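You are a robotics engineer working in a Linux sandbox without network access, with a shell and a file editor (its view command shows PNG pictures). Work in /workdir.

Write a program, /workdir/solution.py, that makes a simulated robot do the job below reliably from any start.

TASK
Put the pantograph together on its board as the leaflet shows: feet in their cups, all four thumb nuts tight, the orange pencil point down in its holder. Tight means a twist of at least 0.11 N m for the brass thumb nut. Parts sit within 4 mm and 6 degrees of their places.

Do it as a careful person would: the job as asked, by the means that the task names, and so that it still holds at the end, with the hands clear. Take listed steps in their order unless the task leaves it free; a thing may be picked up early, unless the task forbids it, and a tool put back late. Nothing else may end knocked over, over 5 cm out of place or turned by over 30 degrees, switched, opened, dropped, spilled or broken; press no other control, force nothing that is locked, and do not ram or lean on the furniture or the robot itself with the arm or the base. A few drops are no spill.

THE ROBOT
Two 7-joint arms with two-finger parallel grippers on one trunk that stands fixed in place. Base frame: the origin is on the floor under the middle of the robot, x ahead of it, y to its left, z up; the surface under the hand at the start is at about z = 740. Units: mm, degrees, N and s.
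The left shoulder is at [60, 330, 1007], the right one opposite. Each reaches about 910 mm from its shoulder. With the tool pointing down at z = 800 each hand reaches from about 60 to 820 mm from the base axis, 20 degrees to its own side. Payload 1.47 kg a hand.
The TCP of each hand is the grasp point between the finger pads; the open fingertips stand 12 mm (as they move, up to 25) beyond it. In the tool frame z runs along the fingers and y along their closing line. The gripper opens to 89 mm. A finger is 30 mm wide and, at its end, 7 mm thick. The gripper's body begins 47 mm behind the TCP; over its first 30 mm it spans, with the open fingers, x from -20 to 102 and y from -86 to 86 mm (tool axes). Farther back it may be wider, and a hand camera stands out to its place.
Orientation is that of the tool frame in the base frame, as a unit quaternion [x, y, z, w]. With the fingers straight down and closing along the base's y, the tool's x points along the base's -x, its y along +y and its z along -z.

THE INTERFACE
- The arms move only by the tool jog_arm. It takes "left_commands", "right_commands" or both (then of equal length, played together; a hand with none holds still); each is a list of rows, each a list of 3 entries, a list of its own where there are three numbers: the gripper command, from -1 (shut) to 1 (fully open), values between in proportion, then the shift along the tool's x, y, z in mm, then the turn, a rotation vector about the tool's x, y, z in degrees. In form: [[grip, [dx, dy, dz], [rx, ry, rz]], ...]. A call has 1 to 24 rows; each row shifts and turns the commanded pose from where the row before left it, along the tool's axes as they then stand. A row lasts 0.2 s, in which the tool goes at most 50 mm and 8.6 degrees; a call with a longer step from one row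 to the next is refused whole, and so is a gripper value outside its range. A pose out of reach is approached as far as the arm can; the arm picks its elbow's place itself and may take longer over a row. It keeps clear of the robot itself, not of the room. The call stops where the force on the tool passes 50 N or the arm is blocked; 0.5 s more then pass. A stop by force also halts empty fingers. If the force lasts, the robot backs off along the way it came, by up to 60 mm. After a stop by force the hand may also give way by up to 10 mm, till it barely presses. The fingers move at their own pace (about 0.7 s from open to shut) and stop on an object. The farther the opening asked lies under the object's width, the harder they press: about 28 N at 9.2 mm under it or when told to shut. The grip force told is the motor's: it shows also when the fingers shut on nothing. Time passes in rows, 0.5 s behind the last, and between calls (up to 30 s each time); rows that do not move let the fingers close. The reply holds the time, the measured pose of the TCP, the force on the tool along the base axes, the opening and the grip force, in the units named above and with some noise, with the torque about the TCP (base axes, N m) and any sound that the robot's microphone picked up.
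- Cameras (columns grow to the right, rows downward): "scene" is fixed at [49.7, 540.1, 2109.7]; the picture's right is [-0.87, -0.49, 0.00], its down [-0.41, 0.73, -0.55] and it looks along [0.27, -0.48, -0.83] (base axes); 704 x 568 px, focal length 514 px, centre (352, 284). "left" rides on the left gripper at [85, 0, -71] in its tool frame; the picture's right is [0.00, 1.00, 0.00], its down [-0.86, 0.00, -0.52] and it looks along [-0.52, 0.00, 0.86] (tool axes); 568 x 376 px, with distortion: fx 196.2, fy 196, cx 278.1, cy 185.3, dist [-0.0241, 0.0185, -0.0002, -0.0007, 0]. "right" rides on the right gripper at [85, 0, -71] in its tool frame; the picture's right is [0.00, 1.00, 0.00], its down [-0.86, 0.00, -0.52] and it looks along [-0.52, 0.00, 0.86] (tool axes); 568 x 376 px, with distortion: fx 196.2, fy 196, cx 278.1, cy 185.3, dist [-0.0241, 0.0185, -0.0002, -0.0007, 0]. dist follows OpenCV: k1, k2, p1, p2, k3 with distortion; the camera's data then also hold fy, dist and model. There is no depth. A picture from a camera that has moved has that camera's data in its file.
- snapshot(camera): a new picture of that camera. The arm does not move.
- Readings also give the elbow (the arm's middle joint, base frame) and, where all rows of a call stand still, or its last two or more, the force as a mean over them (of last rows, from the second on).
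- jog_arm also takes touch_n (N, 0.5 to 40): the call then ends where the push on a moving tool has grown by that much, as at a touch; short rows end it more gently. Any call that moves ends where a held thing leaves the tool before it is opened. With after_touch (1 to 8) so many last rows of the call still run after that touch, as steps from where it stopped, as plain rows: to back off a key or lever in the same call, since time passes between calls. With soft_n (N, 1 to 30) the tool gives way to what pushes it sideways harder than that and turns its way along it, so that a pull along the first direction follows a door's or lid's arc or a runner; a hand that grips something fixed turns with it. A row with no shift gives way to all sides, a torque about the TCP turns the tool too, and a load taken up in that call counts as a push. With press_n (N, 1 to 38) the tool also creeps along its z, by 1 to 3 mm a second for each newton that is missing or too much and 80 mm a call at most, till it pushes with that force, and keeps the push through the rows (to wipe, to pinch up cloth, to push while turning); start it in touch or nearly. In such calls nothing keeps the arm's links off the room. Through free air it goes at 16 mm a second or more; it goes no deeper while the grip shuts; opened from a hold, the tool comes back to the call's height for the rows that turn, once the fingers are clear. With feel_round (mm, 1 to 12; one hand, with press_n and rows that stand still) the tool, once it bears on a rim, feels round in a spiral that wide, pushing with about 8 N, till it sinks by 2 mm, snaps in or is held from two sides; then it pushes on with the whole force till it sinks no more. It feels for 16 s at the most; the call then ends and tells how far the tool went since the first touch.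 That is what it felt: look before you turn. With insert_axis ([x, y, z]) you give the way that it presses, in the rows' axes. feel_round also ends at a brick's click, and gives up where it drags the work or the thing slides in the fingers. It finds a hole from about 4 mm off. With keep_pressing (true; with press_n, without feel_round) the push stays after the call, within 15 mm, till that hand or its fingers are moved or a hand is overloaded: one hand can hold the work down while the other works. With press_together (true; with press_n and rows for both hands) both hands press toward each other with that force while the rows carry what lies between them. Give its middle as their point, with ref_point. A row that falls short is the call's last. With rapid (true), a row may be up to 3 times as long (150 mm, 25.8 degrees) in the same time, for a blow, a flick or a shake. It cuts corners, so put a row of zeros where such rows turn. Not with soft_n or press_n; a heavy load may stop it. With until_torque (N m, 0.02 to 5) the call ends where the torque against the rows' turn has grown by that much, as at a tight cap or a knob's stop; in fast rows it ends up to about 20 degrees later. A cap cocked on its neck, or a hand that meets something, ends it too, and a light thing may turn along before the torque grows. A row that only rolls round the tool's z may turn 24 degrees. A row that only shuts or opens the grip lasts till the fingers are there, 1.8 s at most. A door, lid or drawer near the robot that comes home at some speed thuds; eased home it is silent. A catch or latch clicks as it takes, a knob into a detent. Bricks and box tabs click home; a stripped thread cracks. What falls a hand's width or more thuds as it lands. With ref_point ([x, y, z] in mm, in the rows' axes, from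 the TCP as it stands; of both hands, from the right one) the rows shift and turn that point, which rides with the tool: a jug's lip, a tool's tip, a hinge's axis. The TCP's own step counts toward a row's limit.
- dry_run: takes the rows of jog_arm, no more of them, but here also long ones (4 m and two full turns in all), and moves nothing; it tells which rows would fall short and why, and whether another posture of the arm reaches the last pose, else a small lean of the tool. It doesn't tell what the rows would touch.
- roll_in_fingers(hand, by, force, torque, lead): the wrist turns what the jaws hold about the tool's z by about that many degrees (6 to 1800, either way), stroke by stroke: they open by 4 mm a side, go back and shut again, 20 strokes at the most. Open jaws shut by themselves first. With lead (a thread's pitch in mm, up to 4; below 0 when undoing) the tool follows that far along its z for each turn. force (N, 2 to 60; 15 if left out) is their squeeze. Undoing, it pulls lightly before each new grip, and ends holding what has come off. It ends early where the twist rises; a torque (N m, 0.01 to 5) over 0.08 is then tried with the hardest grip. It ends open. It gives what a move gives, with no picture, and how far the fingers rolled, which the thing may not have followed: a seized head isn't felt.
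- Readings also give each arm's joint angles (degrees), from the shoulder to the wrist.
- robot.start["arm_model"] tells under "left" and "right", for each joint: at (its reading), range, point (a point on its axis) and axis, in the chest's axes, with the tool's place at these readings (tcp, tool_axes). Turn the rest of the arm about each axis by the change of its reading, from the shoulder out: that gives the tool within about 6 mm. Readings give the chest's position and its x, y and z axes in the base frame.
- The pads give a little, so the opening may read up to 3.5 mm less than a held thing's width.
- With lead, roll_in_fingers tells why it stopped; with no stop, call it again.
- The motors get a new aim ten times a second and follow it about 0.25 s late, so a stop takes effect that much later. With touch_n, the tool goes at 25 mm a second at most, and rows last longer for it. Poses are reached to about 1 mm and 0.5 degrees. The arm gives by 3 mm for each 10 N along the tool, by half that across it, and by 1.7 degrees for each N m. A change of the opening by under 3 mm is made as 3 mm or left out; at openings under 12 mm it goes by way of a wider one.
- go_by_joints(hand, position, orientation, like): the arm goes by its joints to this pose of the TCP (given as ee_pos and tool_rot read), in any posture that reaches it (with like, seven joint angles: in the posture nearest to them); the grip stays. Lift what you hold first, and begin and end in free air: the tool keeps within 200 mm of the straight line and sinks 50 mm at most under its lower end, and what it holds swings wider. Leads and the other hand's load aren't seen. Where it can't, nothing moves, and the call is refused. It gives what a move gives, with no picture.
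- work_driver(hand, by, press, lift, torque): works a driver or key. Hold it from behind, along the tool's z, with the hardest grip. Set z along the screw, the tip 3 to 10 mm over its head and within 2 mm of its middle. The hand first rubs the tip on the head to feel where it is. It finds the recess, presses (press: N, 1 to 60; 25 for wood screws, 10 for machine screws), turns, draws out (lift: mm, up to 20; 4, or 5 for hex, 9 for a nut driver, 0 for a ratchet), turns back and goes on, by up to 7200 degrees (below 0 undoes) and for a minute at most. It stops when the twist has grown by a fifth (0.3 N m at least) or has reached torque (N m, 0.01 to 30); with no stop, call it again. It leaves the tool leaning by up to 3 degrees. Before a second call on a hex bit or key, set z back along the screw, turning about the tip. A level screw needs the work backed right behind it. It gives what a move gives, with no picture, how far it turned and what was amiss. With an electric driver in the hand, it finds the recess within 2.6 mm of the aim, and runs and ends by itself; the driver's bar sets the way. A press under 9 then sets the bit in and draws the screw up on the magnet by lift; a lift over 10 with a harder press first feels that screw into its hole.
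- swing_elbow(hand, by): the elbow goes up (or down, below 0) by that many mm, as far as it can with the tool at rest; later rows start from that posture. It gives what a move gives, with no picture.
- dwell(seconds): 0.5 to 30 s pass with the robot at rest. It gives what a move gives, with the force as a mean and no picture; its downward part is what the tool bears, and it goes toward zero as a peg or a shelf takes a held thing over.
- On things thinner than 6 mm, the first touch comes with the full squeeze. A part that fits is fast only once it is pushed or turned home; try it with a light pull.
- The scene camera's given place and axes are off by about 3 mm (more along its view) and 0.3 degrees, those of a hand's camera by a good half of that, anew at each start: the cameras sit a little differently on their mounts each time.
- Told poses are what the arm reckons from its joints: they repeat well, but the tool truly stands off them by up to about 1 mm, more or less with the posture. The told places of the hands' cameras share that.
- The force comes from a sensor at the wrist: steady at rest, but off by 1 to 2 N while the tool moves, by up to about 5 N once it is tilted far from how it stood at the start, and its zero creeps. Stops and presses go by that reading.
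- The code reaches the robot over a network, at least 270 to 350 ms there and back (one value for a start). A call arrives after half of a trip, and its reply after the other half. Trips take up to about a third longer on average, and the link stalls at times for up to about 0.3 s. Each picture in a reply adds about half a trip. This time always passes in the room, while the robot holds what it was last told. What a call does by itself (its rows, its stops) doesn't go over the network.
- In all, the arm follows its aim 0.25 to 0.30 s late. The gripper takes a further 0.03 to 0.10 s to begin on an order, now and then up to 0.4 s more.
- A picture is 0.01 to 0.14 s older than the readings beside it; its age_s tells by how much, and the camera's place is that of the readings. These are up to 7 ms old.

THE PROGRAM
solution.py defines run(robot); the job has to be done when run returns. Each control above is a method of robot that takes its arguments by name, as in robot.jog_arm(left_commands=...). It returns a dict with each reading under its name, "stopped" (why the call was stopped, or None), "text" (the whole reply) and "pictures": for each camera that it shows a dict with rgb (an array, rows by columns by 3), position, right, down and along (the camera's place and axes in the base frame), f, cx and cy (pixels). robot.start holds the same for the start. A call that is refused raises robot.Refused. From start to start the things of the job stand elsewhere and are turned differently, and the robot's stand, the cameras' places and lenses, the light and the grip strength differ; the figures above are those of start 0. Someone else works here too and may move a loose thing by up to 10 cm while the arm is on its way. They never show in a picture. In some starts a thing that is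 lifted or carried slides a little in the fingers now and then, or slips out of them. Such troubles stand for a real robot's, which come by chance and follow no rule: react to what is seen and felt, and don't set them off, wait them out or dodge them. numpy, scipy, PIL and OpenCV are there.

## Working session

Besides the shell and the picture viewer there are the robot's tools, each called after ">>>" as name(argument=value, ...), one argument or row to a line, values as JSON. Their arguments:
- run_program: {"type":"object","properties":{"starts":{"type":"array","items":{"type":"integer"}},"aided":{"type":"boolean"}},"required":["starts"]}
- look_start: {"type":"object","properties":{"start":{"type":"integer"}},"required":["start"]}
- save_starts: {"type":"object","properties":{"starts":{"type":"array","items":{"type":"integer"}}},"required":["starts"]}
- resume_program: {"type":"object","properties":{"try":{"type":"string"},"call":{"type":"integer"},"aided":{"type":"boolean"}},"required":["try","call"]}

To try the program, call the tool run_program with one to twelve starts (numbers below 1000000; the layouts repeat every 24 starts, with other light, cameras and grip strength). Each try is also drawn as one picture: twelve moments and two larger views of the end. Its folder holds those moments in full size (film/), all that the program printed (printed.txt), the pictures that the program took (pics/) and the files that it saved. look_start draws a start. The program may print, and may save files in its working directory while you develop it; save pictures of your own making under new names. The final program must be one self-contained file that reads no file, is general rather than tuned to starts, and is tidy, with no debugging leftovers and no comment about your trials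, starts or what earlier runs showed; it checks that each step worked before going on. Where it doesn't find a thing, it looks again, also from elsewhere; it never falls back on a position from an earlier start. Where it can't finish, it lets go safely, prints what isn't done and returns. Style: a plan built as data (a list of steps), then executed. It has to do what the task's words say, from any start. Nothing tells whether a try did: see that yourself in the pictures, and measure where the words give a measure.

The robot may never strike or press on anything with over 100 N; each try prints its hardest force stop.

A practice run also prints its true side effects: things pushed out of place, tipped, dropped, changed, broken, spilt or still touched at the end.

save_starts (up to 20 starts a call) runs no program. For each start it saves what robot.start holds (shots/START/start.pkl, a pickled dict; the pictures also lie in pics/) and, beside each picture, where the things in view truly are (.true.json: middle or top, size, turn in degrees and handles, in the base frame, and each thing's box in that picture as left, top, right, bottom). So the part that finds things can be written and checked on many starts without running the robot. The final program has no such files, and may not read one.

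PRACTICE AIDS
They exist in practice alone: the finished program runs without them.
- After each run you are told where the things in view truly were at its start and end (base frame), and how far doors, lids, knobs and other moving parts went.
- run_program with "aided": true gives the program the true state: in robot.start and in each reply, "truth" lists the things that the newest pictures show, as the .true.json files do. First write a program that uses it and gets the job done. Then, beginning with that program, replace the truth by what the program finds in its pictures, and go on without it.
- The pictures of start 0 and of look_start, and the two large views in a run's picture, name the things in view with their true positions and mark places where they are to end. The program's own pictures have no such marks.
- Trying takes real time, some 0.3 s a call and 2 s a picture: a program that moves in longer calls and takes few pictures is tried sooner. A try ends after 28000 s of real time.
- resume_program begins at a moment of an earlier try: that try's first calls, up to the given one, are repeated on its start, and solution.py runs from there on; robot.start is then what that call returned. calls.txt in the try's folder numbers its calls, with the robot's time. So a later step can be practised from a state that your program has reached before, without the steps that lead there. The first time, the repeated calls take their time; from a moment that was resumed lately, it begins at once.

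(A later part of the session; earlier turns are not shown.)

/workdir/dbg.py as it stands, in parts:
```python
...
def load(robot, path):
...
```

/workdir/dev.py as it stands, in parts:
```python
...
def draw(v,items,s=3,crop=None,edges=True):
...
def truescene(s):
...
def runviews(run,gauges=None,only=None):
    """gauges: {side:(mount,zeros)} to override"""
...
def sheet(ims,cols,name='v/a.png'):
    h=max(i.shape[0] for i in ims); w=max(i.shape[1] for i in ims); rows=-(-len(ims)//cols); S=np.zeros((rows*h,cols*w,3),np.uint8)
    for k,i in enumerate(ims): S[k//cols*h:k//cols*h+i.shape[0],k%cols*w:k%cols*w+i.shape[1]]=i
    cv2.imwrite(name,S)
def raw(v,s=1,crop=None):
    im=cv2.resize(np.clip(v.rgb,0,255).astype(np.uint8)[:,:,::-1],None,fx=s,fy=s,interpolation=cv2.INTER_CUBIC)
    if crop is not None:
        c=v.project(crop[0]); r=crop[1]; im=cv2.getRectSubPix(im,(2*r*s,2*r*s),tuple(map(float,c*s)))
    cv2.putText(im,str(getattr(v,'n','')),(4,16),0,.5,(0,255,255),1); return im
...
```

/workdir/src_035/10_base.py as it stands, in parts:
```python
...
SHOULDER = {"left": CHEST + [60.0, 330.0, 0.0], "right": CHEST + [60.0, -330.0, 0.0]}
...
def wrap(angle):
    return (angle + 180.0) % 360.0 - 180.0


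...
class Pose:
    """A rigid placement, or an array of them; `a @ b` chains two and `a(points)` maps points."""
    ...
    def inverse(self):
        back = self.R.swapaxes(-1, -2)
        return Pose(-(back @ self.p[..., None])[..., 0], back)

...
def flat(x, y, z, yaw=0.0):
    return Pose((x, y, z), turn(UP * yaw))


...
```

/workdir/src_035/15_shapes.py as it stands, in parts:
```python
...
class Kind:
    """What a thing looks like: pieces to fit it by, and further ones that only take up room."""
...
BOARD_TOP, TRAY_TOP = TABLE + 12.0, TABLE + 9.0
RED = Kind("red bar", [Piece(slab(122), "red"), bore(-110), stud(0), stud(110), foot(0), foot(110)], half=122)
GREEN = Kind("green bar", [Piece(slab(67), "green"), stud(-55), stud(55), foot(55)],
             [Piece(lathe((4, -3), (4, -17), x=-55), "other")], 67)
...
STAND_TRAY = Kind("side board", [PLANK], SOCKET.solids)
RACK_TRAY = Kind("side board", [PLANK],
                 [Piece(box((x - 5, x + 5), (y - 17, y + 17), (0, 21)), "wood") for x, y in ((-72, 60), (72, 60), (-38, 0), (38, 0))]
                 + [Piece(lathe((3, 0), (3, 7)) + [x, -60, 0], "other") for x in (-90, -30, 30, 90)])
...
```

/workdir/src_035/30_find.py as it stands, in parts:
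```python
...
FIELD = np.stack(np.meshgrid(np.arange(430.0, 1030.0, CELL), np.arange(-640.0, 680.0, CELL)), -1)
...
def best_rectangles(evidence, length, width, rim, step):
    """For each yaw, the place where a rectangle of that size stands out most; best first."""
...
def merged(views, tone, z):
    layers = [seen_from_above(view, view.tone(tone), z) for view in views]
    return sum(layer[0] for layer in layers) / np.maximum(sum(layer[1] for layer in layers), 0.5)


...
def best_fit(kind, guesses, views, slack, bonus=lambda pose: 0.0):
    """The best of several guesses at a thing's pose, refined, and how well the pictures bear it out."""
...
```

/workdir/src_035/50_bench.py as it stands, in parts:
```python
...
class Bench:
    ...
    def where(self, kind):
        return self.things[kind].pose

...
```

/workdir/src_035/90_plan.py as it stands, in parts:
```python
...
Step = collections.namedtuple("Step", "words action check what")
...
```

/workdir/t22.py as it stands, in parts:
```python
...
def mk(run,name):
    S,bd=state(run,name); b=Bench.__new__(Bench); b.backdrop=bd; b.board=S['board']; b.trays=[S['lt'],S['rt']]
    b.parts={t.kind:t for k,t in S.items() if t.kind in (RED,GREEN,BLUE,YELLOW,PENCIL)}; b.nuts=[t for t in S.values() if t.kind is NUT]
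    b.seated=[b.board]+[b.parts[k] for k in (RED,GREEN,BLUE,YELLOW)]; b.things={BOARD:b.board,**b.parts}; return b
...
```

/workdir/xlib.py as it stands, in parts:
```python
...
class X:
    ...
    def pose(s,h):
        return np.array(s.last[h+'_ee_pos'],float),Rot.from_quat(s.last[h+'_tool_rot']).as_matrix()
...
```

View /workdir/runs/035_start33/film.png

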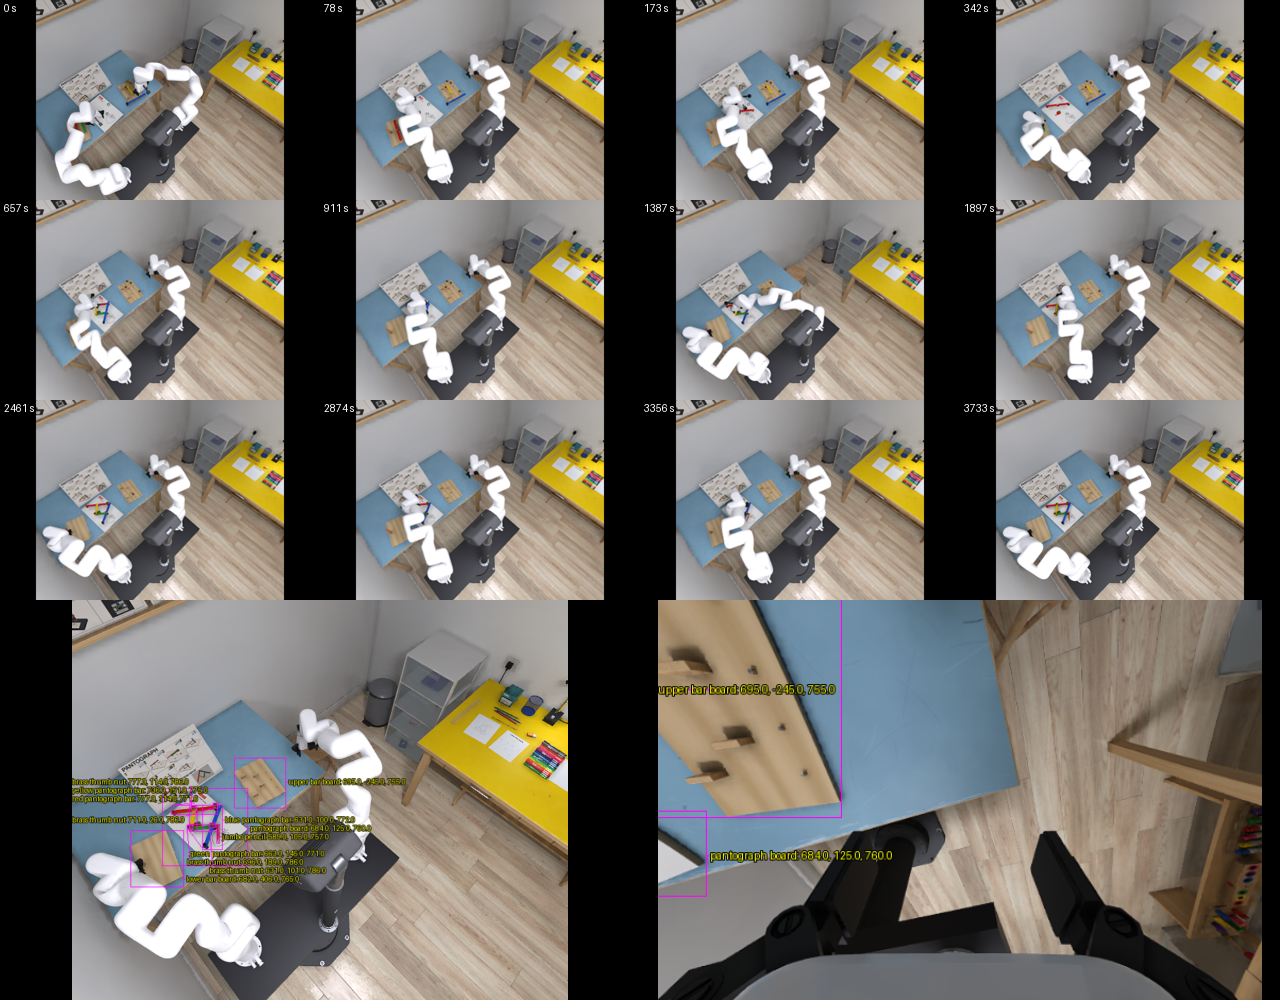

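```bash
cd /workdir; awk '/STEP 12 /{f=1} f' runs/035_start33/log.txt | head -42 | cut -c1-220; cat > t33.py <<'E'
from t22 import *
V=runviews('035_start33',None,range(208,228))
sheet([raw(V[n])[:,60:510] for n in (212,213,214,215,216,218,222,223,224)],3)
E
python3 t33.py
```

```text
[5815s c1439 p208] STEP 12 tighten the nut on the red bar's middle stud None 2887.90
[5819s c1440 p208] SAVED s12
[5851s c1450 p211] find_pencil (. . .) -> <[705.6 462.5 748.3] y0.0 t0.8>
[5851s c1450 p211] locate pencil -> (. . .)
[5864s c1454 p212]   fit reach pencil (212) s 0.74 <[705.8 462.5 748.2] y45.0 t0.8> d [ 0.12 -0.14 -0.1 ] [-0.01  0.05  0.  ]
[5864s c1454 p212]   fit reach pencil (212 212 209 210 211) s 0.73 <[705.7 462.4 748.2] y45.0 t0.8> d [ 0.02 -0.08 -0.04] [0. 0. 0.]
[5899s c1466 p213]   fit gauge pencil (213) s 0.97 <[ -0.3   0.4 104.6] y-0.2 t179.9> d [-0.28 -0.42 -0.01] [ 0.   -0.16 -0.  ]
[5899s c1466 p213] gauge pencil <[ -0.3   0.4 104.6] y-0.2 t179.9> d [-0.28  0.42  0.01] [0.   0.16 0.  ] w 10.00 tool [45. -0. -1.]
[5899s c1466 p213] pick pencil left 33 <[705.3 463.8 853.3] y45.0 t179.2> (. . .) -> None
[5922s c1472 p215]   fit gauge pencil (214 215) s 0.92 <[ -0.4   0.5 104.7] y-0.2 t179.9> d [-0.1  -0.08 -0.13] [ 0.   -0.03  0.  ]
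[5922s c1472 p215] gauge pencil <[ -0.4   0.5 104.7] y-0.2 t179.9> d [-0.1   0.09  0.13] [0.   0.03 0.  ] w 10.00 tool [-75.  -0.  -0.]
[5922s c1472 p215]   fit sighted blue bar (214 215) s 0.08 <[633.6 103.8 775.8] y137.3 t0.0> d [-0.08 -3.34  0.8 ] [ 0.    0.   -0.04]
[5969s c1481 p215] insert [ 0.  0. -0.] -1.34 [ 0.72 -0.73 -1.34] [0.  0.5 2.7]
[6011s c1493 p218]   fit board_shift pantograph (216 217 218) s 0.55 <[684.6 125.9 752. ] y-174.5 t0.0> d [0.89 0.29 0.02] [ 0.    0.   -0.24]
[6011s c1493 p218] inspect [-0.65  0.19 -0.  ] -0.24
[6011s c1493 p218] pencil_seated 0.00 [0. 0. 0.] <[550.4 175.9 752. ] y0.0 t0.0>
[6036s c1502 p221]   fit board_shift pantograph (219 220 221) s 0.58 <[685.1 126.1 751.8] y-174.5 t0.0> d [ 0.37  0.17 -0.22] [ 0.    0.   -0.19]
[6036s c1502 p221] inspect [-0.19  0.23 -0.  ] -0.19
[6036s c1502 p221] pencil_seated 0.00 [0. 0. 0.] <[550.4 175.9 752. ] y0.0 t0.0>
[6036s c1502 p221] RETRY set the pencil in its holder the pictures do not show it done
[6036s c1502 p221] recover -> None
[6061s c1511 p224] find_pencil (. . .) -> <[553.2 171.8 756. ] y120.6 t89.4>
[6089s c1522 p227] find_pencil (. . .) -> <[552.9 171.7 756.5] y120.5 t89.8>
[6089s c1522 p227] locate pencil -> (. . .)
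[6090s c1522 p227] relay -> (inf None None None)
[6091s c1522 p227] RETRY set the pencil in its holder no hand can get at the pencil
[6091s c1522 p227] recover -> None
[6152s c1550 p235]   fit board_shift pantograph (228 229 230 231 232 233) s 0.51 <[684.7 126.1 751.7] y-174.5 t0.0> d [ 0.77  0.08 -0.26] [ 0.    0.   -0.22]
[6153s c1550 p235] find_pencil [..] -> <[553.  171.8 756.4] y-59.5 t90.1>
[6153s c1550 p235] nut_spots [..] -> ()
[6153s c1550 p235] review -> None
[6188s c1563 p238] find_pencil (. . .) -> <[552.8 171.9 757. ] y119.4 t90.0>
[6188s c1563 p238] locate pencil -> (. . .)
[6188s c1563 p238] relay -> (inf None None None)
[6190s c1563 p238] RETRY set the pencil in its holder no hand can get at the pencil
[6190s c1563 p238] recover -> None
[6215s c1572 p241] find_pencil (. . .) -> <[553.  171.7 756.7] y120.3 t89.9>
[6215s c1572 p241] locate pencil -> (. . .)
[6215s c1572 p241] relay -> (inf None None None)
[6216s c1572 p241] RETRY set the pencil in its holder no hand can get at the pencil
[6216s c1572 p241] recover -> None
[6239s c1581 p244] find_pencil (. . .) -> <[553.  172.2 757. ] y120.7 t89.8>
```

View /workdir/v/a.png

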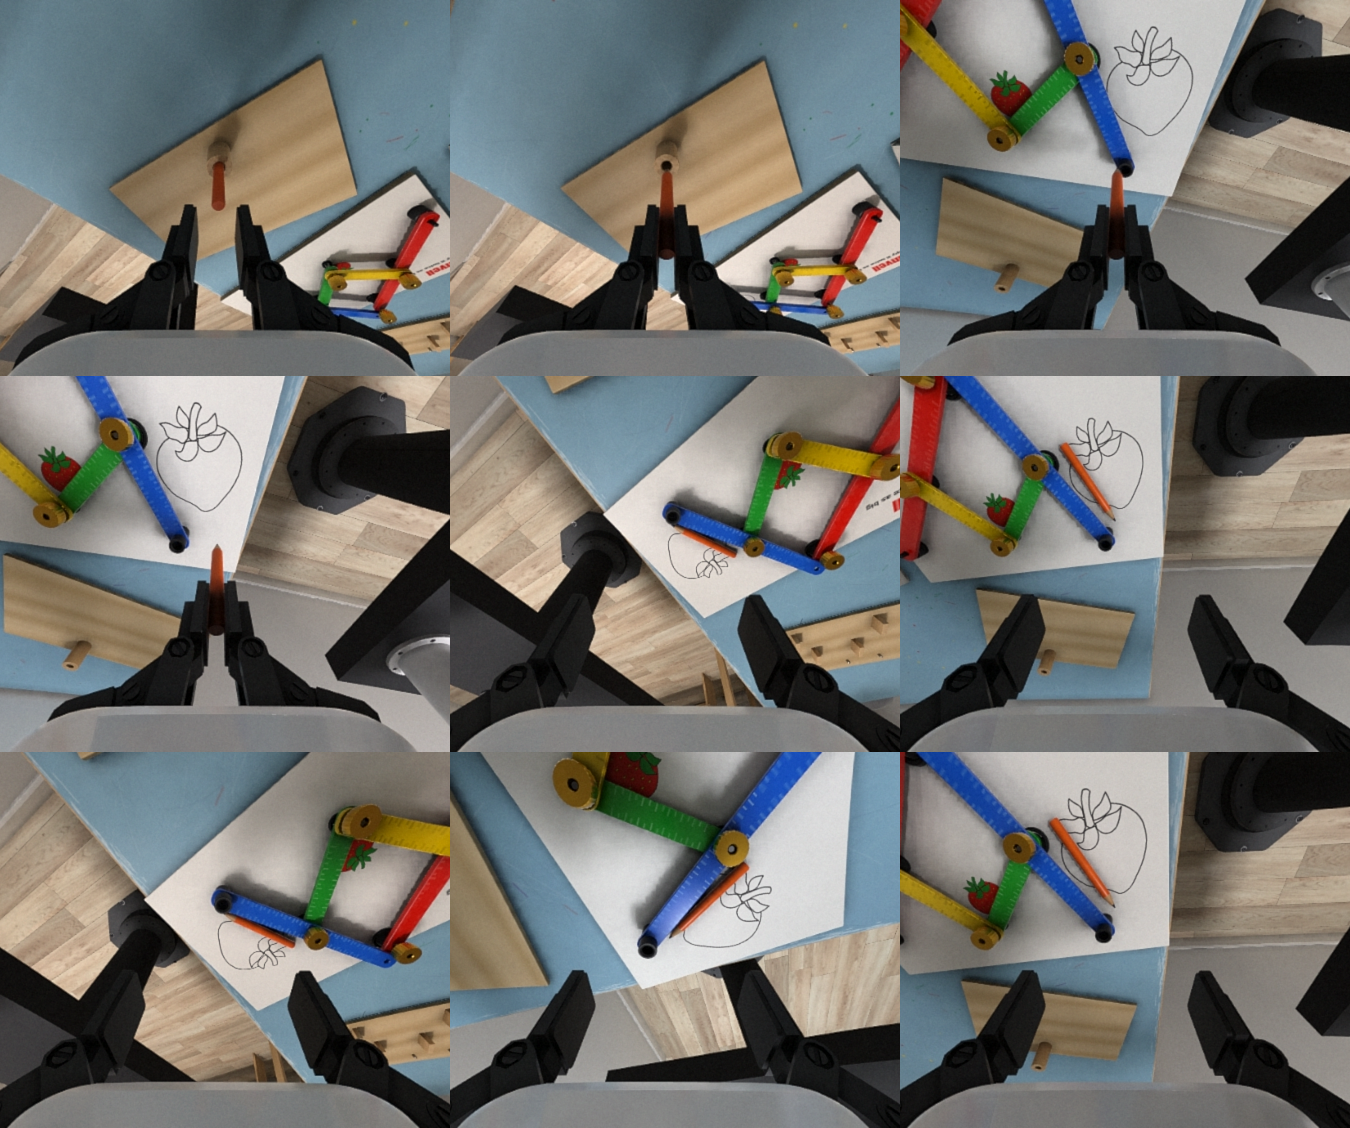

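```bash
cd /workdir; grep -E "STEP|seat |check |nut_on_stud|feel|insert|RETRY|shift \[|fit sighted" runs/035_start33/log.txt | sed -n 9,62p | cut -c1-175
```

```text
[451s c166 p38] check red bar 0.89 0.69 0.79 [-109.32    0.03    0.79  110.68   -0.11   -0.13] [-0.01  0.1  -0.08]
[451s c166 p38] STEP 1 set the red bar in its place None 302.20
[531s c200 p45]   fit sighted board (44 45) s 0.89 <[683.8 126.1 752.5] y-174.3 t0.0> d [ 0.83 -0.07  0.48] [ 0.    0.   -0.03]
[560s c209 p46] seat green bar [ 0. -0.  0.] -0.78 (0.43 0.25) [ 0.38  0.17 -0.88] [0.2 0.2 1.5] [ 0.02 -0.09  0.  ]
[590s c221 p49]   fit sighted board (47 48 49) s 0.70 <[684.2 126.2 751.6] y-174.4 t0.0> d [ 0.45 -0.11 -0.34] [ 0.    0.   -0.11]
[590s c221 p49] check green bar 0.73 0.57 0.44 [-54.48   0.24   0.42  55.52   0.19   0.44] [-0.46  0.07 -0.34]
[590s c221 p49] STEP 2 set the green bar in its place None 390.40
[700s c258 p56]   fit sighted red bar (55 56) s 0.88 <[776.8 114.5 769.3] y-126.3 t0.0> d [0.53 0.05 0.33] [0.   0.   0.07]
[700s c258 p56]   fit sighted green bar (55 56) s 0.83 <[663.1 144.6 769.5] y-126.3 t0.0> d [ 0.27 -0.26  0.56] [ 0.    0.   -0.01]
[739s c267 p57] seat blue bar [-0.  0.  0.] -0.87 (1.02 1.43) [-0.53  0.62 -0.87] [ 0.1 -0.1  2.8] [-0.05  0.1   0.04]
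[774s c279 p60]   fit sighted board (58 59 60) s 0.61 <[684.1 125.9 752.1] y-174.4 t0.0> d [0.54 0.13 0.09] [ 0.    0.   -0.07]
[774s c279 p60] check blue bar 0.77 1.05 0.21 [-109.34    0.18    0.19  110.66   -0.81   -0.21] [-0.52 -0.18  0.09]
[774s c279 p60] STEP 3 set the blue bar in its place None 492.60
[955s c345 p73]   fit sighted red bar (72 73) s 0.85 <[776.8 115.  769.2] y-126.4 t0.0> d [ 0.16 -0.32  0.2 ] [ 0.    0.   -0.09]
[955s c345 p73]   fit sighted green bar (72 73) s 0.73 <[663.2 144.9 769.1] y-126.4 t0.0> d [ 0.   -0.43  0.09] [ 0.   0.  -0.1]
[1002s c356 p74] RETRY set the yellow bar in its place the yellow bar is not in the fingers as it was
[1089s c390 p81]   fit sighted red bar (80 81) s 0.87 <[776.9 115.  769.7] y-126.4 t0.0> d [ 0.06 -0.19  0.69] [ 0.    0.   -0.01]
[1089s c390 p81]   fit sighted green bar (80 81) s 0.57 <[663.3 145.1 769.1] y-126.3 t0.0> d [-0.21 -0.39  0.17] [0.   0.   0.04]
[1126s c399 p82] seat yellow bar [0. 0. 0.] -0.27 (0.44 0.27) [-0.36  0.55 -0.37] [0.3 0.3 1.9] [-0.01  0.06  0.01]
[1155s c411 p85]   fit sighted board (83 84 85) s 0.69 <[685.1 126.3 752.3] y-174.3 t0.0> d [-0.51 -0.2   0.34] [0.   0.   0.03]
[1155s c411 p85] check yellow bar 0.69 1.17 0.43 [-56.12  -0.01  -0.    53.88  -0.34   0.43] [0.49 0.25 0.34]
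[1155s c411 p85] STEP 4 set the yellow bar in its place None 716.70
[1224s c434 p89] RETRY set a nut on the green bar's foot stud something is in the way of the fingers at the thumb nut
[1273s c451 p92] nut_on_stud green bar 55.00 0.24 [ 2.3  -1.36 16.48]
[1293s c460 p95] nut_on_stud green bar 55.00 0.29 [ 1.65 -2.79 12.68]
[1368s c481 p99] RETRY set a nut on the green bar's foot stud something is in the way of the fingers at the thumb nut
[1487s c524 p110] nut_on_stud green bar 55.00 0.23 [ 2.24 -1.49 16.63]
[1514s c533 p113] nut_on_stud green bar 55.00 0.28 [ 1.67 -2.85 12.6 ]
[1611s c561 p120] shift [-1.21 -0.35  0.  ]
[1646s c569 p120] feel 3.99 [-0.3  1.4  0.3] [-0.41  0.   -0.91]
[1675s c576 p120] insert [0. 0. 0.] -1.40 [-0.51 -0.   -1.4 ] [-1.4  0.9  1. ]
[1709s c588 p123] nut_on_stud green bar 55.00 0.68 [-0.91  0.15 24.69]
[1709s c588 p123] STEP 5 set a nut on the green bar's foot stud None 1043.10
[2510s c697 p129] nut_on_stud green bar 55.00 0.64 [-0.3  -0.15 18.6 ]
[2510s c697 p129] STEP 6 tighten the nut on the green bar's foot stud None 1318.00
[2627s c734 p136] shift [-1.88 -1.27  0.  ]
[2663s c742 p136] feel 0.36 [-0.6  0.6  1.1] [-0.14 -0.14 -0.98]
[2698s c750 p136] insert [0. 0. 0.] -0.30 [ 0.31  0.51 -0.3 ] [-2.9  1.7  2.9]
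[2742s c769 p139] nut_on_stud green bar -55.00 0.60 [ 0.12  0.41 24.54]
[2742s c769 p139] STEP 7 set a nut on the green bar's tracer stud None 1450.50
[3467s c880 p145] nut_on_stud green bar -55.00 0.57 [-0.81  0.7  18.88]
[3467s c880 p145] STEP 8 tighten the nut on the green bar's tracer stud None 1730.90
[3544s c913 p152] shift [-1.22  0.52  0.  ]
[3574s c921 p152] feel -0.03 [0.2 2.  0.9] [-0.38  0.   -0.92]
[3604s c929 p152] insert [0. 0. 0.] 0.20 [ 0.24 -0.18  0.2 ] [1. 3. 3.]
[3633s c941 p155] nut_on_stud red bar 110.00 0.81 [ 0.3   0.29 24.96]
[3633s c941 p155] STEP 9 set a nut on the red bar's end stud None 1842.50
[4368s c1080 p161] nut_on_stud red bar 110.00 0.68 [-0.82  0.19 18.85]
[4368s c1080 p161] STEP 10 tighten the nut on the red bar's end stud None 2157.50
[4444s c1114 p168] RETRY set a nut on the red bar's middle stud something is in the way of the fingers at the thumb nut
[4478s c1130 p171] nut_on_stud red bar 0.00 0.31 [-0.36 -0.12 11.93]
[4495s c1139 p174] nut_on_stud red bar 0.00 0.45 [-0.17 -0.41 11.87]
[4555s c1169 p178] RETRY set a nut on the red bar's middle stud something is in the way of the fingers at the thumb nut
[4647s c1219 p189] nut_on_stud red bar 0.00 0.31 [-0.51 -0.75 12.23]
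```

```bash
cd /workdir; cat > t33.py <<'E'
from t22 import *
ns=(84,85,122,128,138,144,151,154,160,170,201,207)
V=runviews('035_start33',None,ns); b=mk('035_start33','s4'); A=b.where(RED)([110,0,8])
sheet([raw(V[n],3,(A,55)) for n in ns],4)
E
python3 t33.py; awk '/STEP 9 /{f=1} /STEP 10 /{f=0} f' runs/035_start33/log.txt | grep -E "stroke|turn |tight|twist" | cut -c1-150 | sed -n '1,3p;$p'; awk '/STEP 4 /{f=1} /STEP 5 /{f=0} f' runs/035_start33/log.txt | grep -E "find_nut|fit reach|pick|relay|coax" | cut -c1-190 | head -14
```

```text
[3635s c942 p155] stroke left <[ 0.   0.  20.6] y-0.0 t165.0> 30.99 112.00
[3702s c963 p158] turn 24.00 [711.6   26.23 793.8 ] [711.31  26.87 793.32] [ 0.3  -0.49  0.  ] -0.03 True [ 14.  55.  13.  64.   3.  54. -62.]
[3735s c968 p158] turn 23.20 [712.39  26.57 793.47] [711.77  26.74 792.93] [ 0.18 -0.29  0.  ] -0.02 True [ 14.  55.  12.  64.   4.  54. -63.]
[4343s c1068 p158] tight 0.23 -3.87
[1191s c424 p88] find_nut (. . .) [ 757. -241.  755.] -> <[ 755.2 -239.6  759.5] y-0.2 t0.7>
[1207s c428 p89]   fit reach thumb nut (89) s 0.96 <[ 755.  -239.9  759. ] y30.0 t0.0> d [-0.37 -0.19 -0.05] [ 0.04  0.01 -0.  ]
[1207s c428 p89]   fit reach thumb nut (89 89 86 87 88) s 0.84 <[ 755.1 -239.7  759.2] y30.0 t0.0> d [-0.13 -0.13  0.22] [0. 0. 0.]
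[1224s c434 p89] pick TROUBLE something is in the way of the fingers at the thumb nut
[1331s c471 p98] find_nut (. . .) [ 757. -241.  755.] -> <[ 755.5 -240.   759.6] y-0.3 t1.3>
[1350s c475 p99]   fit reach thumb nut (99) s 0.96 <[ 755.  -239.6  758.9] y30.0 t0.0> d [-0.24  0.52 -0.07] [ 0.02  0.02 -0.  ]
[1350s c475 p99]   fit reach thumb nut (99 99 96 97 98) s 0.81 <[ 755.2 -239.8  759.2] y30.0 t0.0> d [-0.11  0.3   0.18] [0. 0. 0.]
[1368s c481 p99] pick TROUBLE something is in the way of the fingers at the thumb nut
[1552s c543 p116] find_nut (. . .) [ 808. -301.  755.] -> <[ 810.  -300.4  759.5] y0.4 t1.2>
[1566s c547 p117]   fit reach thumb nut (117) s 0.96 <[ 810.  -300.4  758.9] y-0.0 t0.0> d [ 0.09 -0.08 -0.14] [-0.   -0.03 -0.  ]
[1566s c547 p117]   fit reach thumb nut (117 117 114 115 116) s 0.89 <[ 810.  -300.4  759.2] y0.0 t0.0> d [ 0.11 -0.02  0.21] [0. 0. 0.]
[1588s c555 p118] pick thumb nut right 1106 <[ 814.  -300.3  779.8] y0.0 t160.0> (. . .) -> None
```

View /workdir/v/a.png

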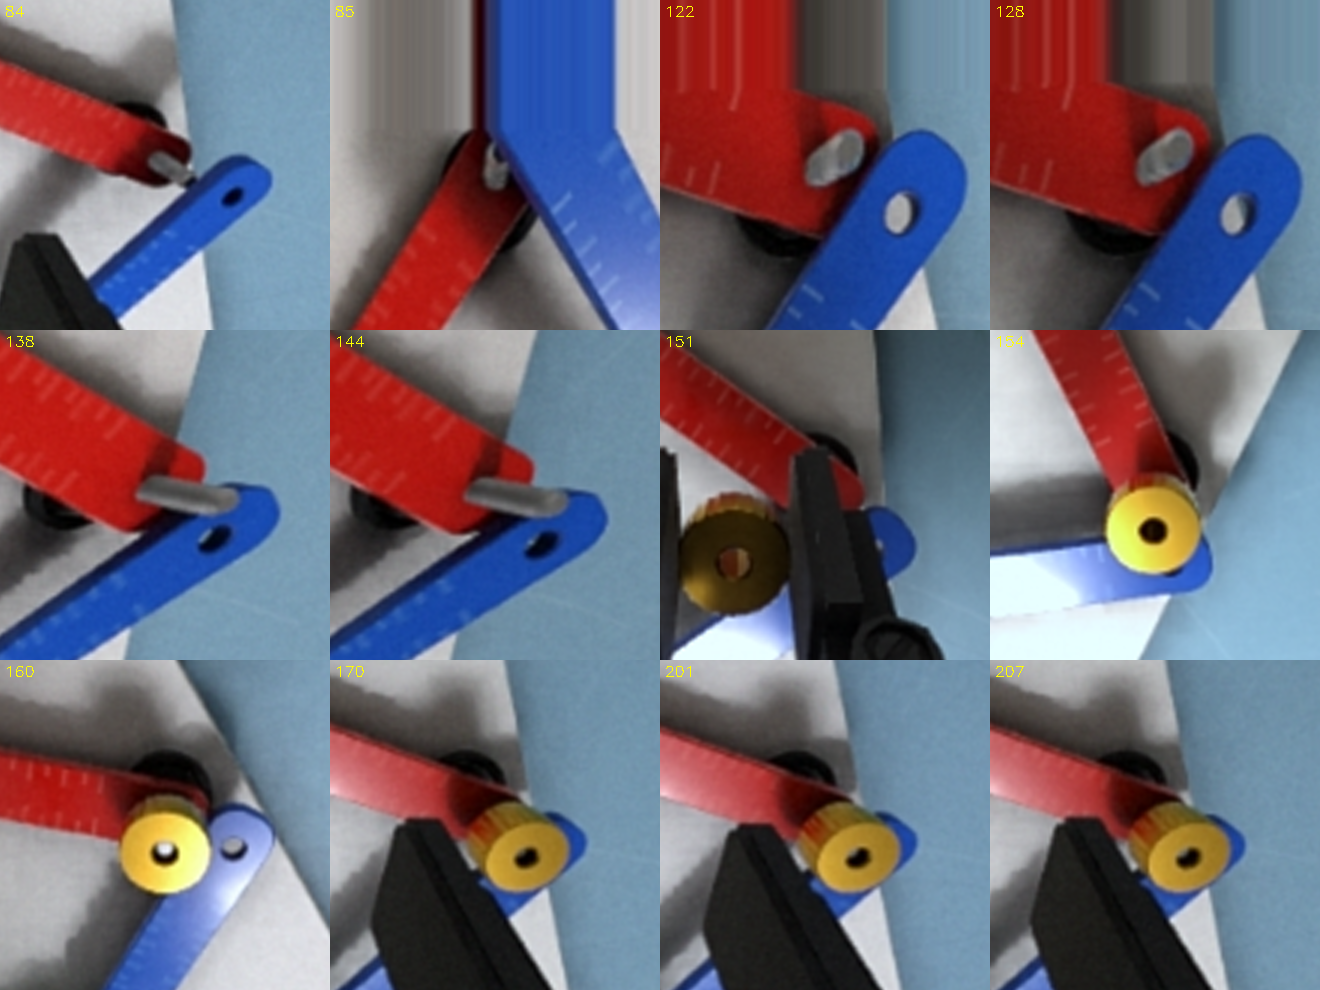

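```bash
cd /workdir; cat > t33.py <<'E'
from t22 import *
ns=(72,74,75,76,77,78,79,80)
V=runviews('035_start33',None,ns); b=mk('035_start33','s4'); A=b.where(GREEN)([20,0,8])
sheet([raw(V[n],1,(A,165)) for n in ns],4)
E
python3 t33.py; awk '/STEP 3 /{f=1} /STEP 4 /{f=0} f' runs/035_start33/log.txt | grep -vE "fit gauge|fit sighted" | cut -c1-190 | sed -n 7,22p; awk '$1>=349 && $1<=384' runs/035_start33/joints.txt | sed 's/J \[.*w / w /' | cut -c1-110 | sed -n '1,9p;24,34p'
```

```text
[815s c294 p64]   fit reach yellow bar (64 64 61 62 63) s 0.59 <[ 684.5 -244.1  773.8] y170.5 t0.1> d [-0.1   0.04 -0.14] [-0.    0.12 -0.03]
[841s c305 p65] gauge yellow bar <[-3.1 -0.2 24.8] y180.0 t174.7> d [ 0.17 -0.24  0.15] [ 0.   -0.26 -0.03] w 20.00 tool [-10.   6.  -0.]
[841s c305 p65] pick yellow bar right 909 <[ 685.2 -244.2  798.7] y-9.4 t175.0> (. . .) -> None
[851s c308 p66] gauge yellow bar <[-3. -0. 25.] y180.0 t174.6> d [0.04 0.2  0.24] [ 0.   -0.05  0.01] w 20.00 tool [-10.   6.   0.]
[863s c312 p66] put_down <[638. -60. 743.] y170.0 t0.0> -> None
[887s c322 p69] find_bar yellow bar (. . .) -> <[638.1 -60.8 744.1] y170.2 t0.4>
[887s c322 p69] locate yellow bar -> (. . .)
[906s c327 p70]   fit reach yellow bar (70) s 0.52 <[639.4 -61.3 743.3] y169.9 t0.3> d [-1.3   0.27 -0.78] [ 0.04  0.33 -0.25]
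[906s c327 p70]   fit reach yellow bar (70 70 67 68 69) s 0.56 <[639.4 -61.2 743.8] y169.9 t0.2> d [-1.32  0.16 -0.29] [-0.    0.21 -0.24]
[935s c339 p71] gauge yellow bar <[ 4.9  0.  26.1] y180.0 t175.5> d [-0.3   0.05  0.76] [ 0.01  0.16 -0.05] w 20.00 tool [-10.   5.   0.]
[935s c339 p71] pick yellow bar left 1069 <[631.1 -59.6 768.9] y-9.8 t175.0> (. . .) -> None
[955s c345 p73] gauge yellow bar <[ 4.9  0.2 26.5] y179.8 t175.3> d [-0.08  0.17  0.32] [-0.   -0.16 -0.15] w 20.00 tool [-42.   4.   0.]
[980s c352 p73] STOP left stopped in row 7 (left hand): the held thing left the tool; the comman
[1002s c356 p74] gauge yellow bar <[ 3.5 -1.5 25.6] y179.6 t175.2> d [-1.32 -1.73 -0.87] [ 0.   -0.09 -0.19] w 0.00 tool [-43.   5.  -0.]
[1002s c356 p74] RETRY set the yellow bar in its place the yellow bar is not in the fingers as it was
[1010s c358 p74] recover -> None
349 l [732. 157. 822.] [-42.   5.   0.]  w 20.0 F [0.3 0.3 0. ] [-0.04  0.05  0.  ]
350 l [731. 157. 822.] [-43.   5.   0.]  w 20.0 F [ 0.1  0.2 -0.3] [-0.04  0.02  0.01]
351 l [732. 157. 822.] [-43.   5.   0.]  w 20.0 F [ 0.   0.2 -0.3] [-0.05  0.01  0.01]
352 l [731. 155. 815.] [-43.   5.   0.]  w 0.0 F [0.2 0.5 0.3] [-0.08  0.03  0.01]
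353 l [731. 154. 804.] [-43.   5.  -0.]  w 0.0 F [-0.2  0.4  0.9] [-0.06 -0.01  0.  ]
354 l [731. 154. 804.] [-43.   5.  -0.]  w 0.0 F [0.2 0.2 0.5] [-0.05  0.02  0.01]
355 l [731. 154. 804.] [-43.   5.  -0.]  w 0.0 F [0.2 0.5 0.4] [-0.07  0.04  0.  ]
357 l [731. 154. 804.] [-43.   5.  -0.]  w 34.0 F [0.1 0.5 0.3] [-0.08  0.03  0.01]
358 l [731. 154. 834.] [-43.   5.  -0.]  w 34.0 F [0.  0.3 0. ] [-0.06  0.01 -0.01]
377 l [743. 146. 823.] [-42.  10.  -0.]  w 33.6 F [0.  0.4 0.2] [-0.07  0.    0.  ]
378 l [743. 146. 795.] [-42.  10.  -0.]  w 33.6 F [0.1 0.1 0.4] [-0.03  0.02  0.  ]
379 l [743. 146. 795.] [-42.  10.  -0.]  w 33.6 F [0.2 0.3 0.2] [-0.05  0.03  0.  ]
380 l [743. 146. 795.] [-42.  10.  -0.]  w 33.6 F [0.1 0.3 0.2] [-0.06  0.02  0.01]
381 l [743. 146. 795.] [-43.  10.  -0.]  w 20.0 F [0.2 0.4 0.2] [-0.05  0.    0.02]
382 l [743. 146. 818.] [-43.  10.  -0.]  w 20.0 F [ 0.   0.3 -0.1] [-0.06  0.01  0.01]
383 l [743. 146. 818.] [-43.  10.  -0.]  w 20.0 F [ 0.   0.3 -0.1] [-0.06 -0.01  0.01]
```

View /workdir/v/a.png

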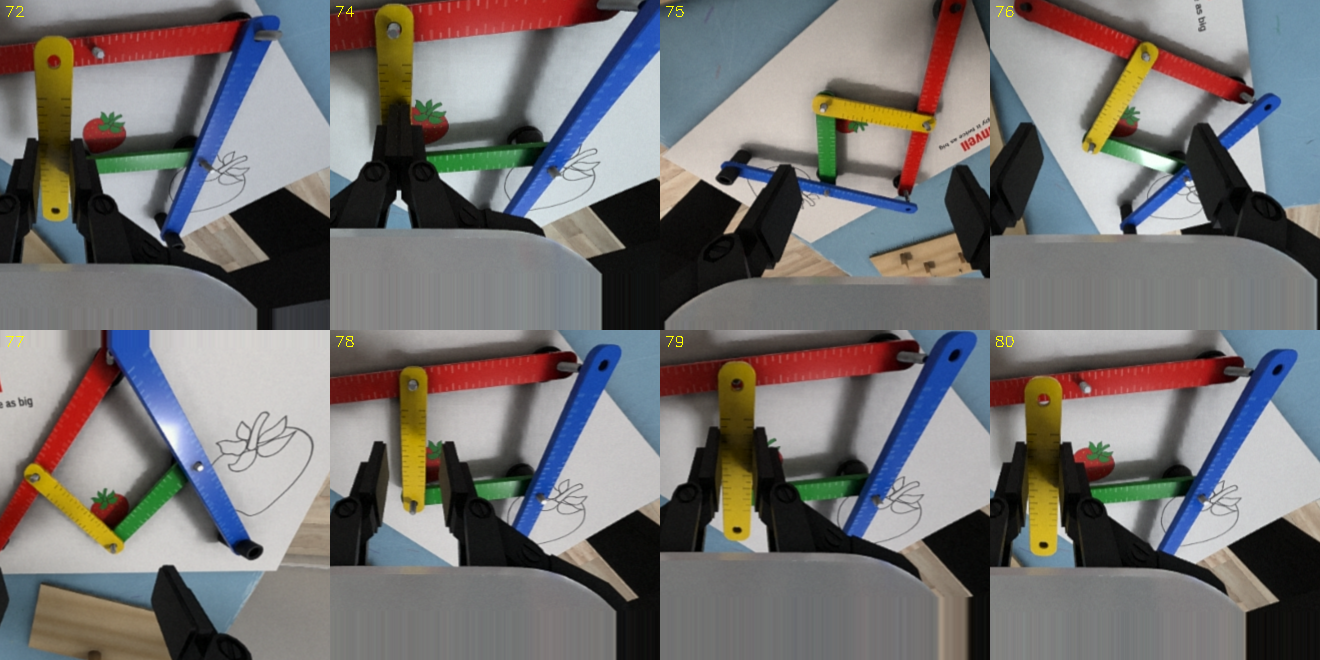

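```bash
cd /workdir
cat > t33.py <<'E'
from t22 import *
ns=(87,89,99,168,178)
V=runviews('035_start33',None,ns); b=mk('035_start33','s4'); T=b.trays[1]; print(T.pose.p,T.pose.yaw)
K=Kind('t',RACK_TRAY.solids)
sheet([draw(V[n],[(K,T.pose)],2,(np.array([745,-241,755.]),110),False) for n in ns],3)
E
python3 t33.py; awk '($1>=429 && $1<=434) || ($1>=478 && $1<=481)' runs/035_start33/joints.txt | sed 's/J \[.*w / w /' | cut -c1-110; grep -E "coax|pick" runs/035_start33/log.txt | tail -7 | cut -c1-170
```

```text
[ 704.23 -247.61  749.  ] -9.405705273726163
429 r [ 757. -239.  808.] [30. 20. -0.]  w 34.0 F [0.1 1.1 0.1] [-0.13 -0.02 -0.02]
430 r [ 757. -239.  808.] [30. 20.  0.]  w 34.0 F [0.1 1.3 0.2] [-0.15 -0.01 -0.03]
431 r [ 756. -239.  806.] [30. 20.  0.]  w 34.0 F [ 0.1  1.1 -0.1] [-0.13 -0.03 -0.02]
432 r [ 757. -239.  807.] [30. 20.  0.]  w 34.0 F [0.  1.1 0.1] [-0.14 -0.03 -0.02]
433 r [ 756. -239.  807.] [30. 20. -0.]  w 34.0 F [0.  1.1 0.1] [-0.13 -0.03 -0.03]
434 r [ 756. -239.  790.] [30. 20. -0.]  w 34.0 F [-0.8  0.3  0.7] [-0.12 -0.05 -0.01]
478 r [ 756. -239.  806.] [30. 20.  0.]  w 34.0 F [-0.1  1.2  0.3] [-0.14 -0.04 -0.04]
479 r [ 757. -239.  807.] [30. 20. -0.]  w 33.6 F [0.  1.  0.2] [-0.11 -0.02 -0.03]
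480 r [ 757. -239.  807.] [30. 20. -0.]  w 33.6 F [-0.1  0.8  0. ] [-0.08 -0.05 -0.02]
481 r [ 756. -240.  790.] [30. 20. -0.]  w 33.6 F [-0.5  0.5  0.5] [-0.11 -0.03 -0.01]
[6497s c1682 p267] coax <[607.7  71.3 782.4] y39.8 t160.0> [0.6 0.6 0.5]
[6542s c1708 p273] coax [  6.99 -26.08   0.  ] left <[599.1  96.4 790.5] y20.0 t160.0> <[599.9  96.1 789.7] y19.9 t159.8> [0.3 0.8 2.7]
[6546s c1709 p273] coax <[602.   89.2 789.6] y20.0 t159.9> [ 1.6 -0.7  3. ]
[6583s c1726 p276] coax [ -0. -27.   0.] left <[602.3  90.5 790.9] y20.0 t160.0> <[602.7  91.  789.1] y19.9 t159.9> [0.6 0.5 2.5]
[6589s c1727 p276] coax <[602.7  83.  789.3] y20.2 t160.2> [0.4 0.5 3.2]
[6615s c1745 p279] coax [ 48.5 -28.    0. ] left <[576.8  91.5 788.3] y-100.0 t160.0> <[576.2  91.5 781.2] y-100.1 t159.9> [0.7 0.4 1.1]
[6622s c1746 p279] coax <[625.5  64.3 781.4] y-100.1 t159.9> [0.8 0.3 0.6]
```

View /workdir/v/a.png

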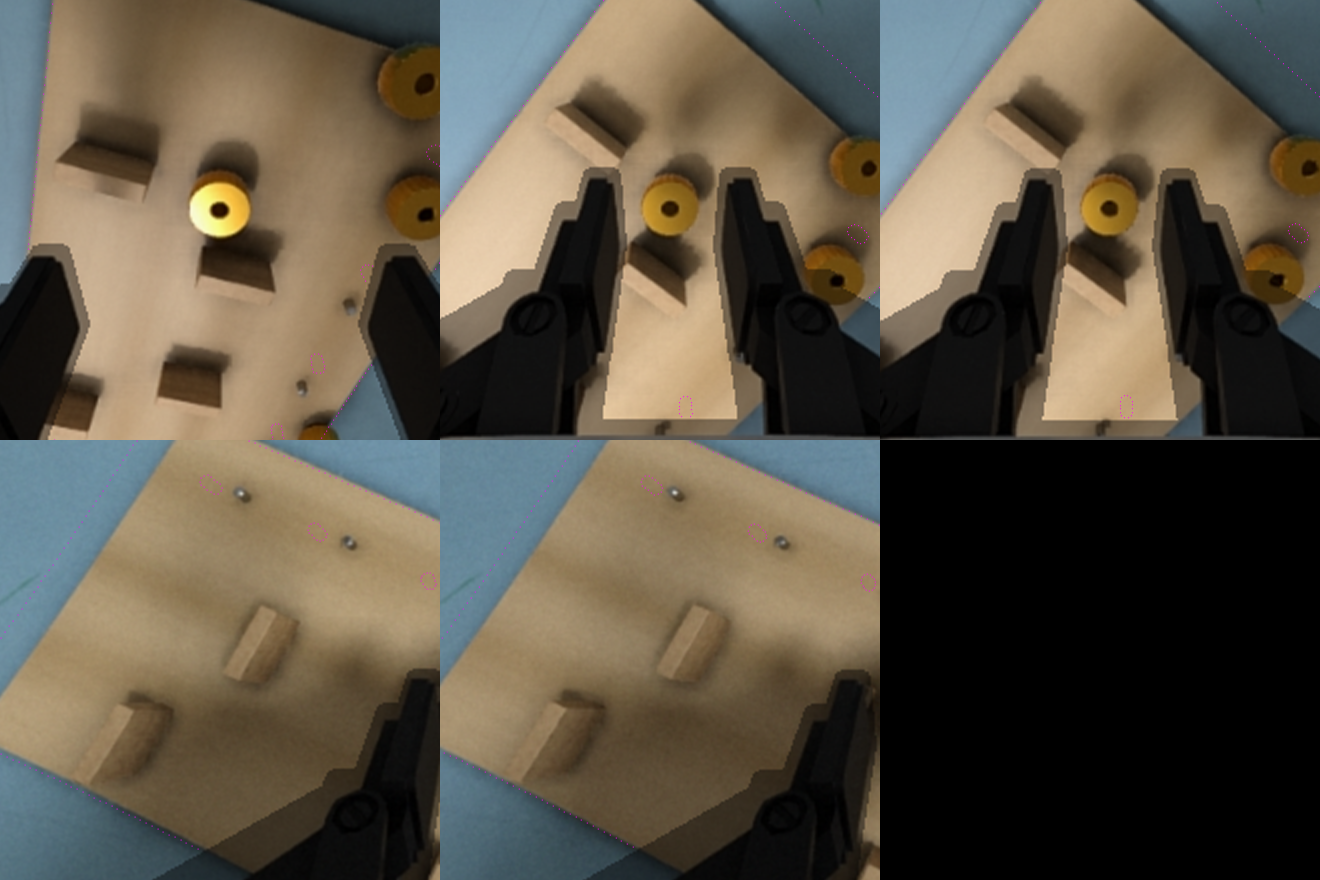

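```bash
cd /workdir; cat > t34.py <<'E'
from t30 import *
def find2(views, board):
    wood = merged(views, "wood", TRAY_TOP) * (FIELD[..., 0] > 500.0); trays=[]
    for kind, sign in ((STAND_TRAY, 1.0), (RACK_TRAY, -1.0)):
        _, (x, y), yaw = best_rectangles(wood * (sign * (FIELD[..., 1] - board.p[1]) > 0), 280.0, 180.0, 12.0, 2.0)[0]
        guesses = [flat(x, y, TRAY_TOP, wrap(2 * yaw) / 2) @ Pose([shift, 0, 0]) for shift in (0, -12, 12, -24, 24)]
        trays.append(best_fit(kind, guesses, views, (6, 6, 0, 0, 0, 2)))
    return trays
for run in sys.argv[1:]:
    st=pickle.load(open(f'runs/{run}/s0.pkl','rb')); G={s:(Pose(*st['mounts'][s]),st.get('zeros',{}).get(s,np.zeros(7))) for s in SHOULDER}
    views=list(runviews(run,G,range(3,11)).values()); S=truescene(int(run.split('start')[1])%24); t0=time.time()
    new=find2(views,Pose(*st['board'])); o=[]
    for k,old,(p,s) in zip(('lt','rt'),st['trays'],new):
        T=S[k].pose; e=lambda q:'%5.1f %5.1f %4.1f'%(*T.inverse()(q.p)[:2],wrap(2*(q.yaw-T.yaw))/2)
        o.append(e(Pose(*old))+' -> '+e(p)+' s%.2f'%s)
    print(run[4:],*o,'%.1fs'%(time.time()-t0),sep=' | ',flush=True)
E
R=$(ls -d runs/03[45]_start* | sed 's/runs\///'); echo $R | tr ' ' '\n' | xargs -P2 -n6 python3 t34.py 2>&1 | sort | cut -c1-160
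```

```text
start15 |  -8.9  -1.0 -0.1 ->  -8.9  -1.0 -0.1 s0.75 |  -0.6  -1.2 -0.1 ->  -0.6  -1.1 -0.1 s0.74 | 1.6s
start17 |  -9.6  -0.7 -0.0 ->  -9.6  -0.7 -0.0 s0.78 |  -0.8  -0.4  0.1 ->  -0.8  -0.2  0.1 s0.78 | 1.5s
start20 |  -9.5  -0.2 -0.3 ->  -9.5  -0.2 -0.3 s0.74 |  -0.3  -0.4  0.1 ->  -0.3  -0.4  0.1 s0.71 | 1.4s
start25 | -10.0  -0.1 -0.3 -> -10.0  -0.1 -0.3 s0.71 |   1.2  -0.3  0.1 ->   1.2  -0.4  0.1 s0.79 | 1.4s
start26 |  -9.3  -0.6  0.4 ->  -9.3  -0.6  0.4 s0.74 |   0.2  -0.5 -0.2 ->   0.3  -0.5 -0.2 s0.76 | 1.4s
start28 |  -9.9   0.7 -0.0 ->  -9.9   0.6 -0.0 s0.77 |   0.6  -0.6 -0.4 ->   0.5  -0.4 -0.4 s0.83 | 2.3s
start31 |  -8.6  -2.1  0.3 ->  -8.6  -2.1  0.3 s0.77 |  -0.5  -0.3  0.1 ->  -0.5  -0.3  0.1 s0.81 | 3.0s
start31 | -12.0  -2.0  0.6 -> -12.0  -2.3  0.6 s0.56 |  -0.9  -0.2  0.1 ->  -0.9  -0.2  0.1 s0.77 | 1.6s
start32 |  -9.0  -0.1  0.4 ->  -9.0  -0.1  0.4 s0.77 |  -0.5  -0.0  0.2 ->  -0.5  -0.0  0.2 s0.75 | 1.5s
start33 |  -9.5   0.2  0.2 ->  -9.5   0.2  0.3 s0.79 |  19.4   0.4 -0.4 ->  -0.3   0.6 -0.5 s0.62 | 1.4s
start34 |  -9.9   0.2  0.1 ->  -9.9   0.2  0.1 s0.73 |  -0.8  -0.5 -0.2 ->  -0.8  -0.5 -0.2 s0.72 | 1.8s
start35 |  -9.7  -1.1  0.4 ->  -9.7  -1.1  0.4 s0.70 |   0.9   1.0 -0.0 ->   0.9   1.0 -0.0 s0.65 | 1.5s
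start36 |  -8.4  -0.7  0.4 ->  -8.4  -0.9  0.3 s0.77 |  -0.7  -2.2 -0.1 ->  -0.7  -2.2 -0.1 s0.72 | 1.5s
start37 |  -8.9   1.8  0.0 ->  -9.0   1.6  0.0 s0.76 |   0.3   1.1 -0.3 ->   0.3   1.2 -0.3 s0.77 | 1.6s
start38 |  -9.7  -0.5  0.4 ->  -9.7  -0.5  0.4 s0.69 |  -1.0  -1.6 -0.2 ->  -1.0  -1.6 -0.1 s0.86 | 1.5s
start40 |  -9.8  -0.3 -0.2 ->  -9.8  -0.3 -0.2 s0.81 |   0.1  -0.5 -0.1 ->   0.1  -0.4 -0.1 s0.66 | 1.6s
start42 |  -8.8  -0.7  0.4 ->  -8.8  -0.7  0.4 s0.74 |   0.1  -0.1  0.1 ->   0.0  -0.0  0.1 s0.70 | 4.0s
start43 | -10.5   0.7  0.4 -> -10.5   0.7  0.4 s0.74 |  -0.2   0.9  0.1 ->  -0.2   0.9  0.1 s0.75 | 1.7s
start45 |   1.2   0.8  0.0 ->   1.2   0.8 -0.0 s0.78 |   0.7   0.1  0.4 ->   0.7   0.1  0.4 s0.75 | 2.2s
start46 |  -8.7  -0.7  0.0 ->  -8.7  -0.7  0.1 s0.77 |  -0.5   0.2  0.6 ->  -0.5   0.2  0.6 s0.73 | 1.5s
start47 |  -9.1  -0.2 -0.3 ->  -9.1  -0.2 -0.3 s0.81 |  -1.1   0.8 -0.2 ->  -1.1   0.8 -0.2 s0.73 | 1.6s
start51 | -10.1   0.4 -0.1 -> -10.1   0.1 -0.0 s0.70 |   0.5  -0.8  0.1 ->   0.6  -0.8  0.1 s0.81 | 1.4s
start53 |  -9.8  -1.4 -0.1 ->  -9.8  -1.5 -0.1 s0.69 |   0.0   0.5  0.0 ->   0.0   0.5  0.0 s0.67 | 1.4s
start54 |  -9.0   0.3  0.3 ->  -9.0   0.3  0.3 s0.80 |   0.7   0.1 -0.2 ->   0.7   0.0 -0.2 s0.86 | 1.8s
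```

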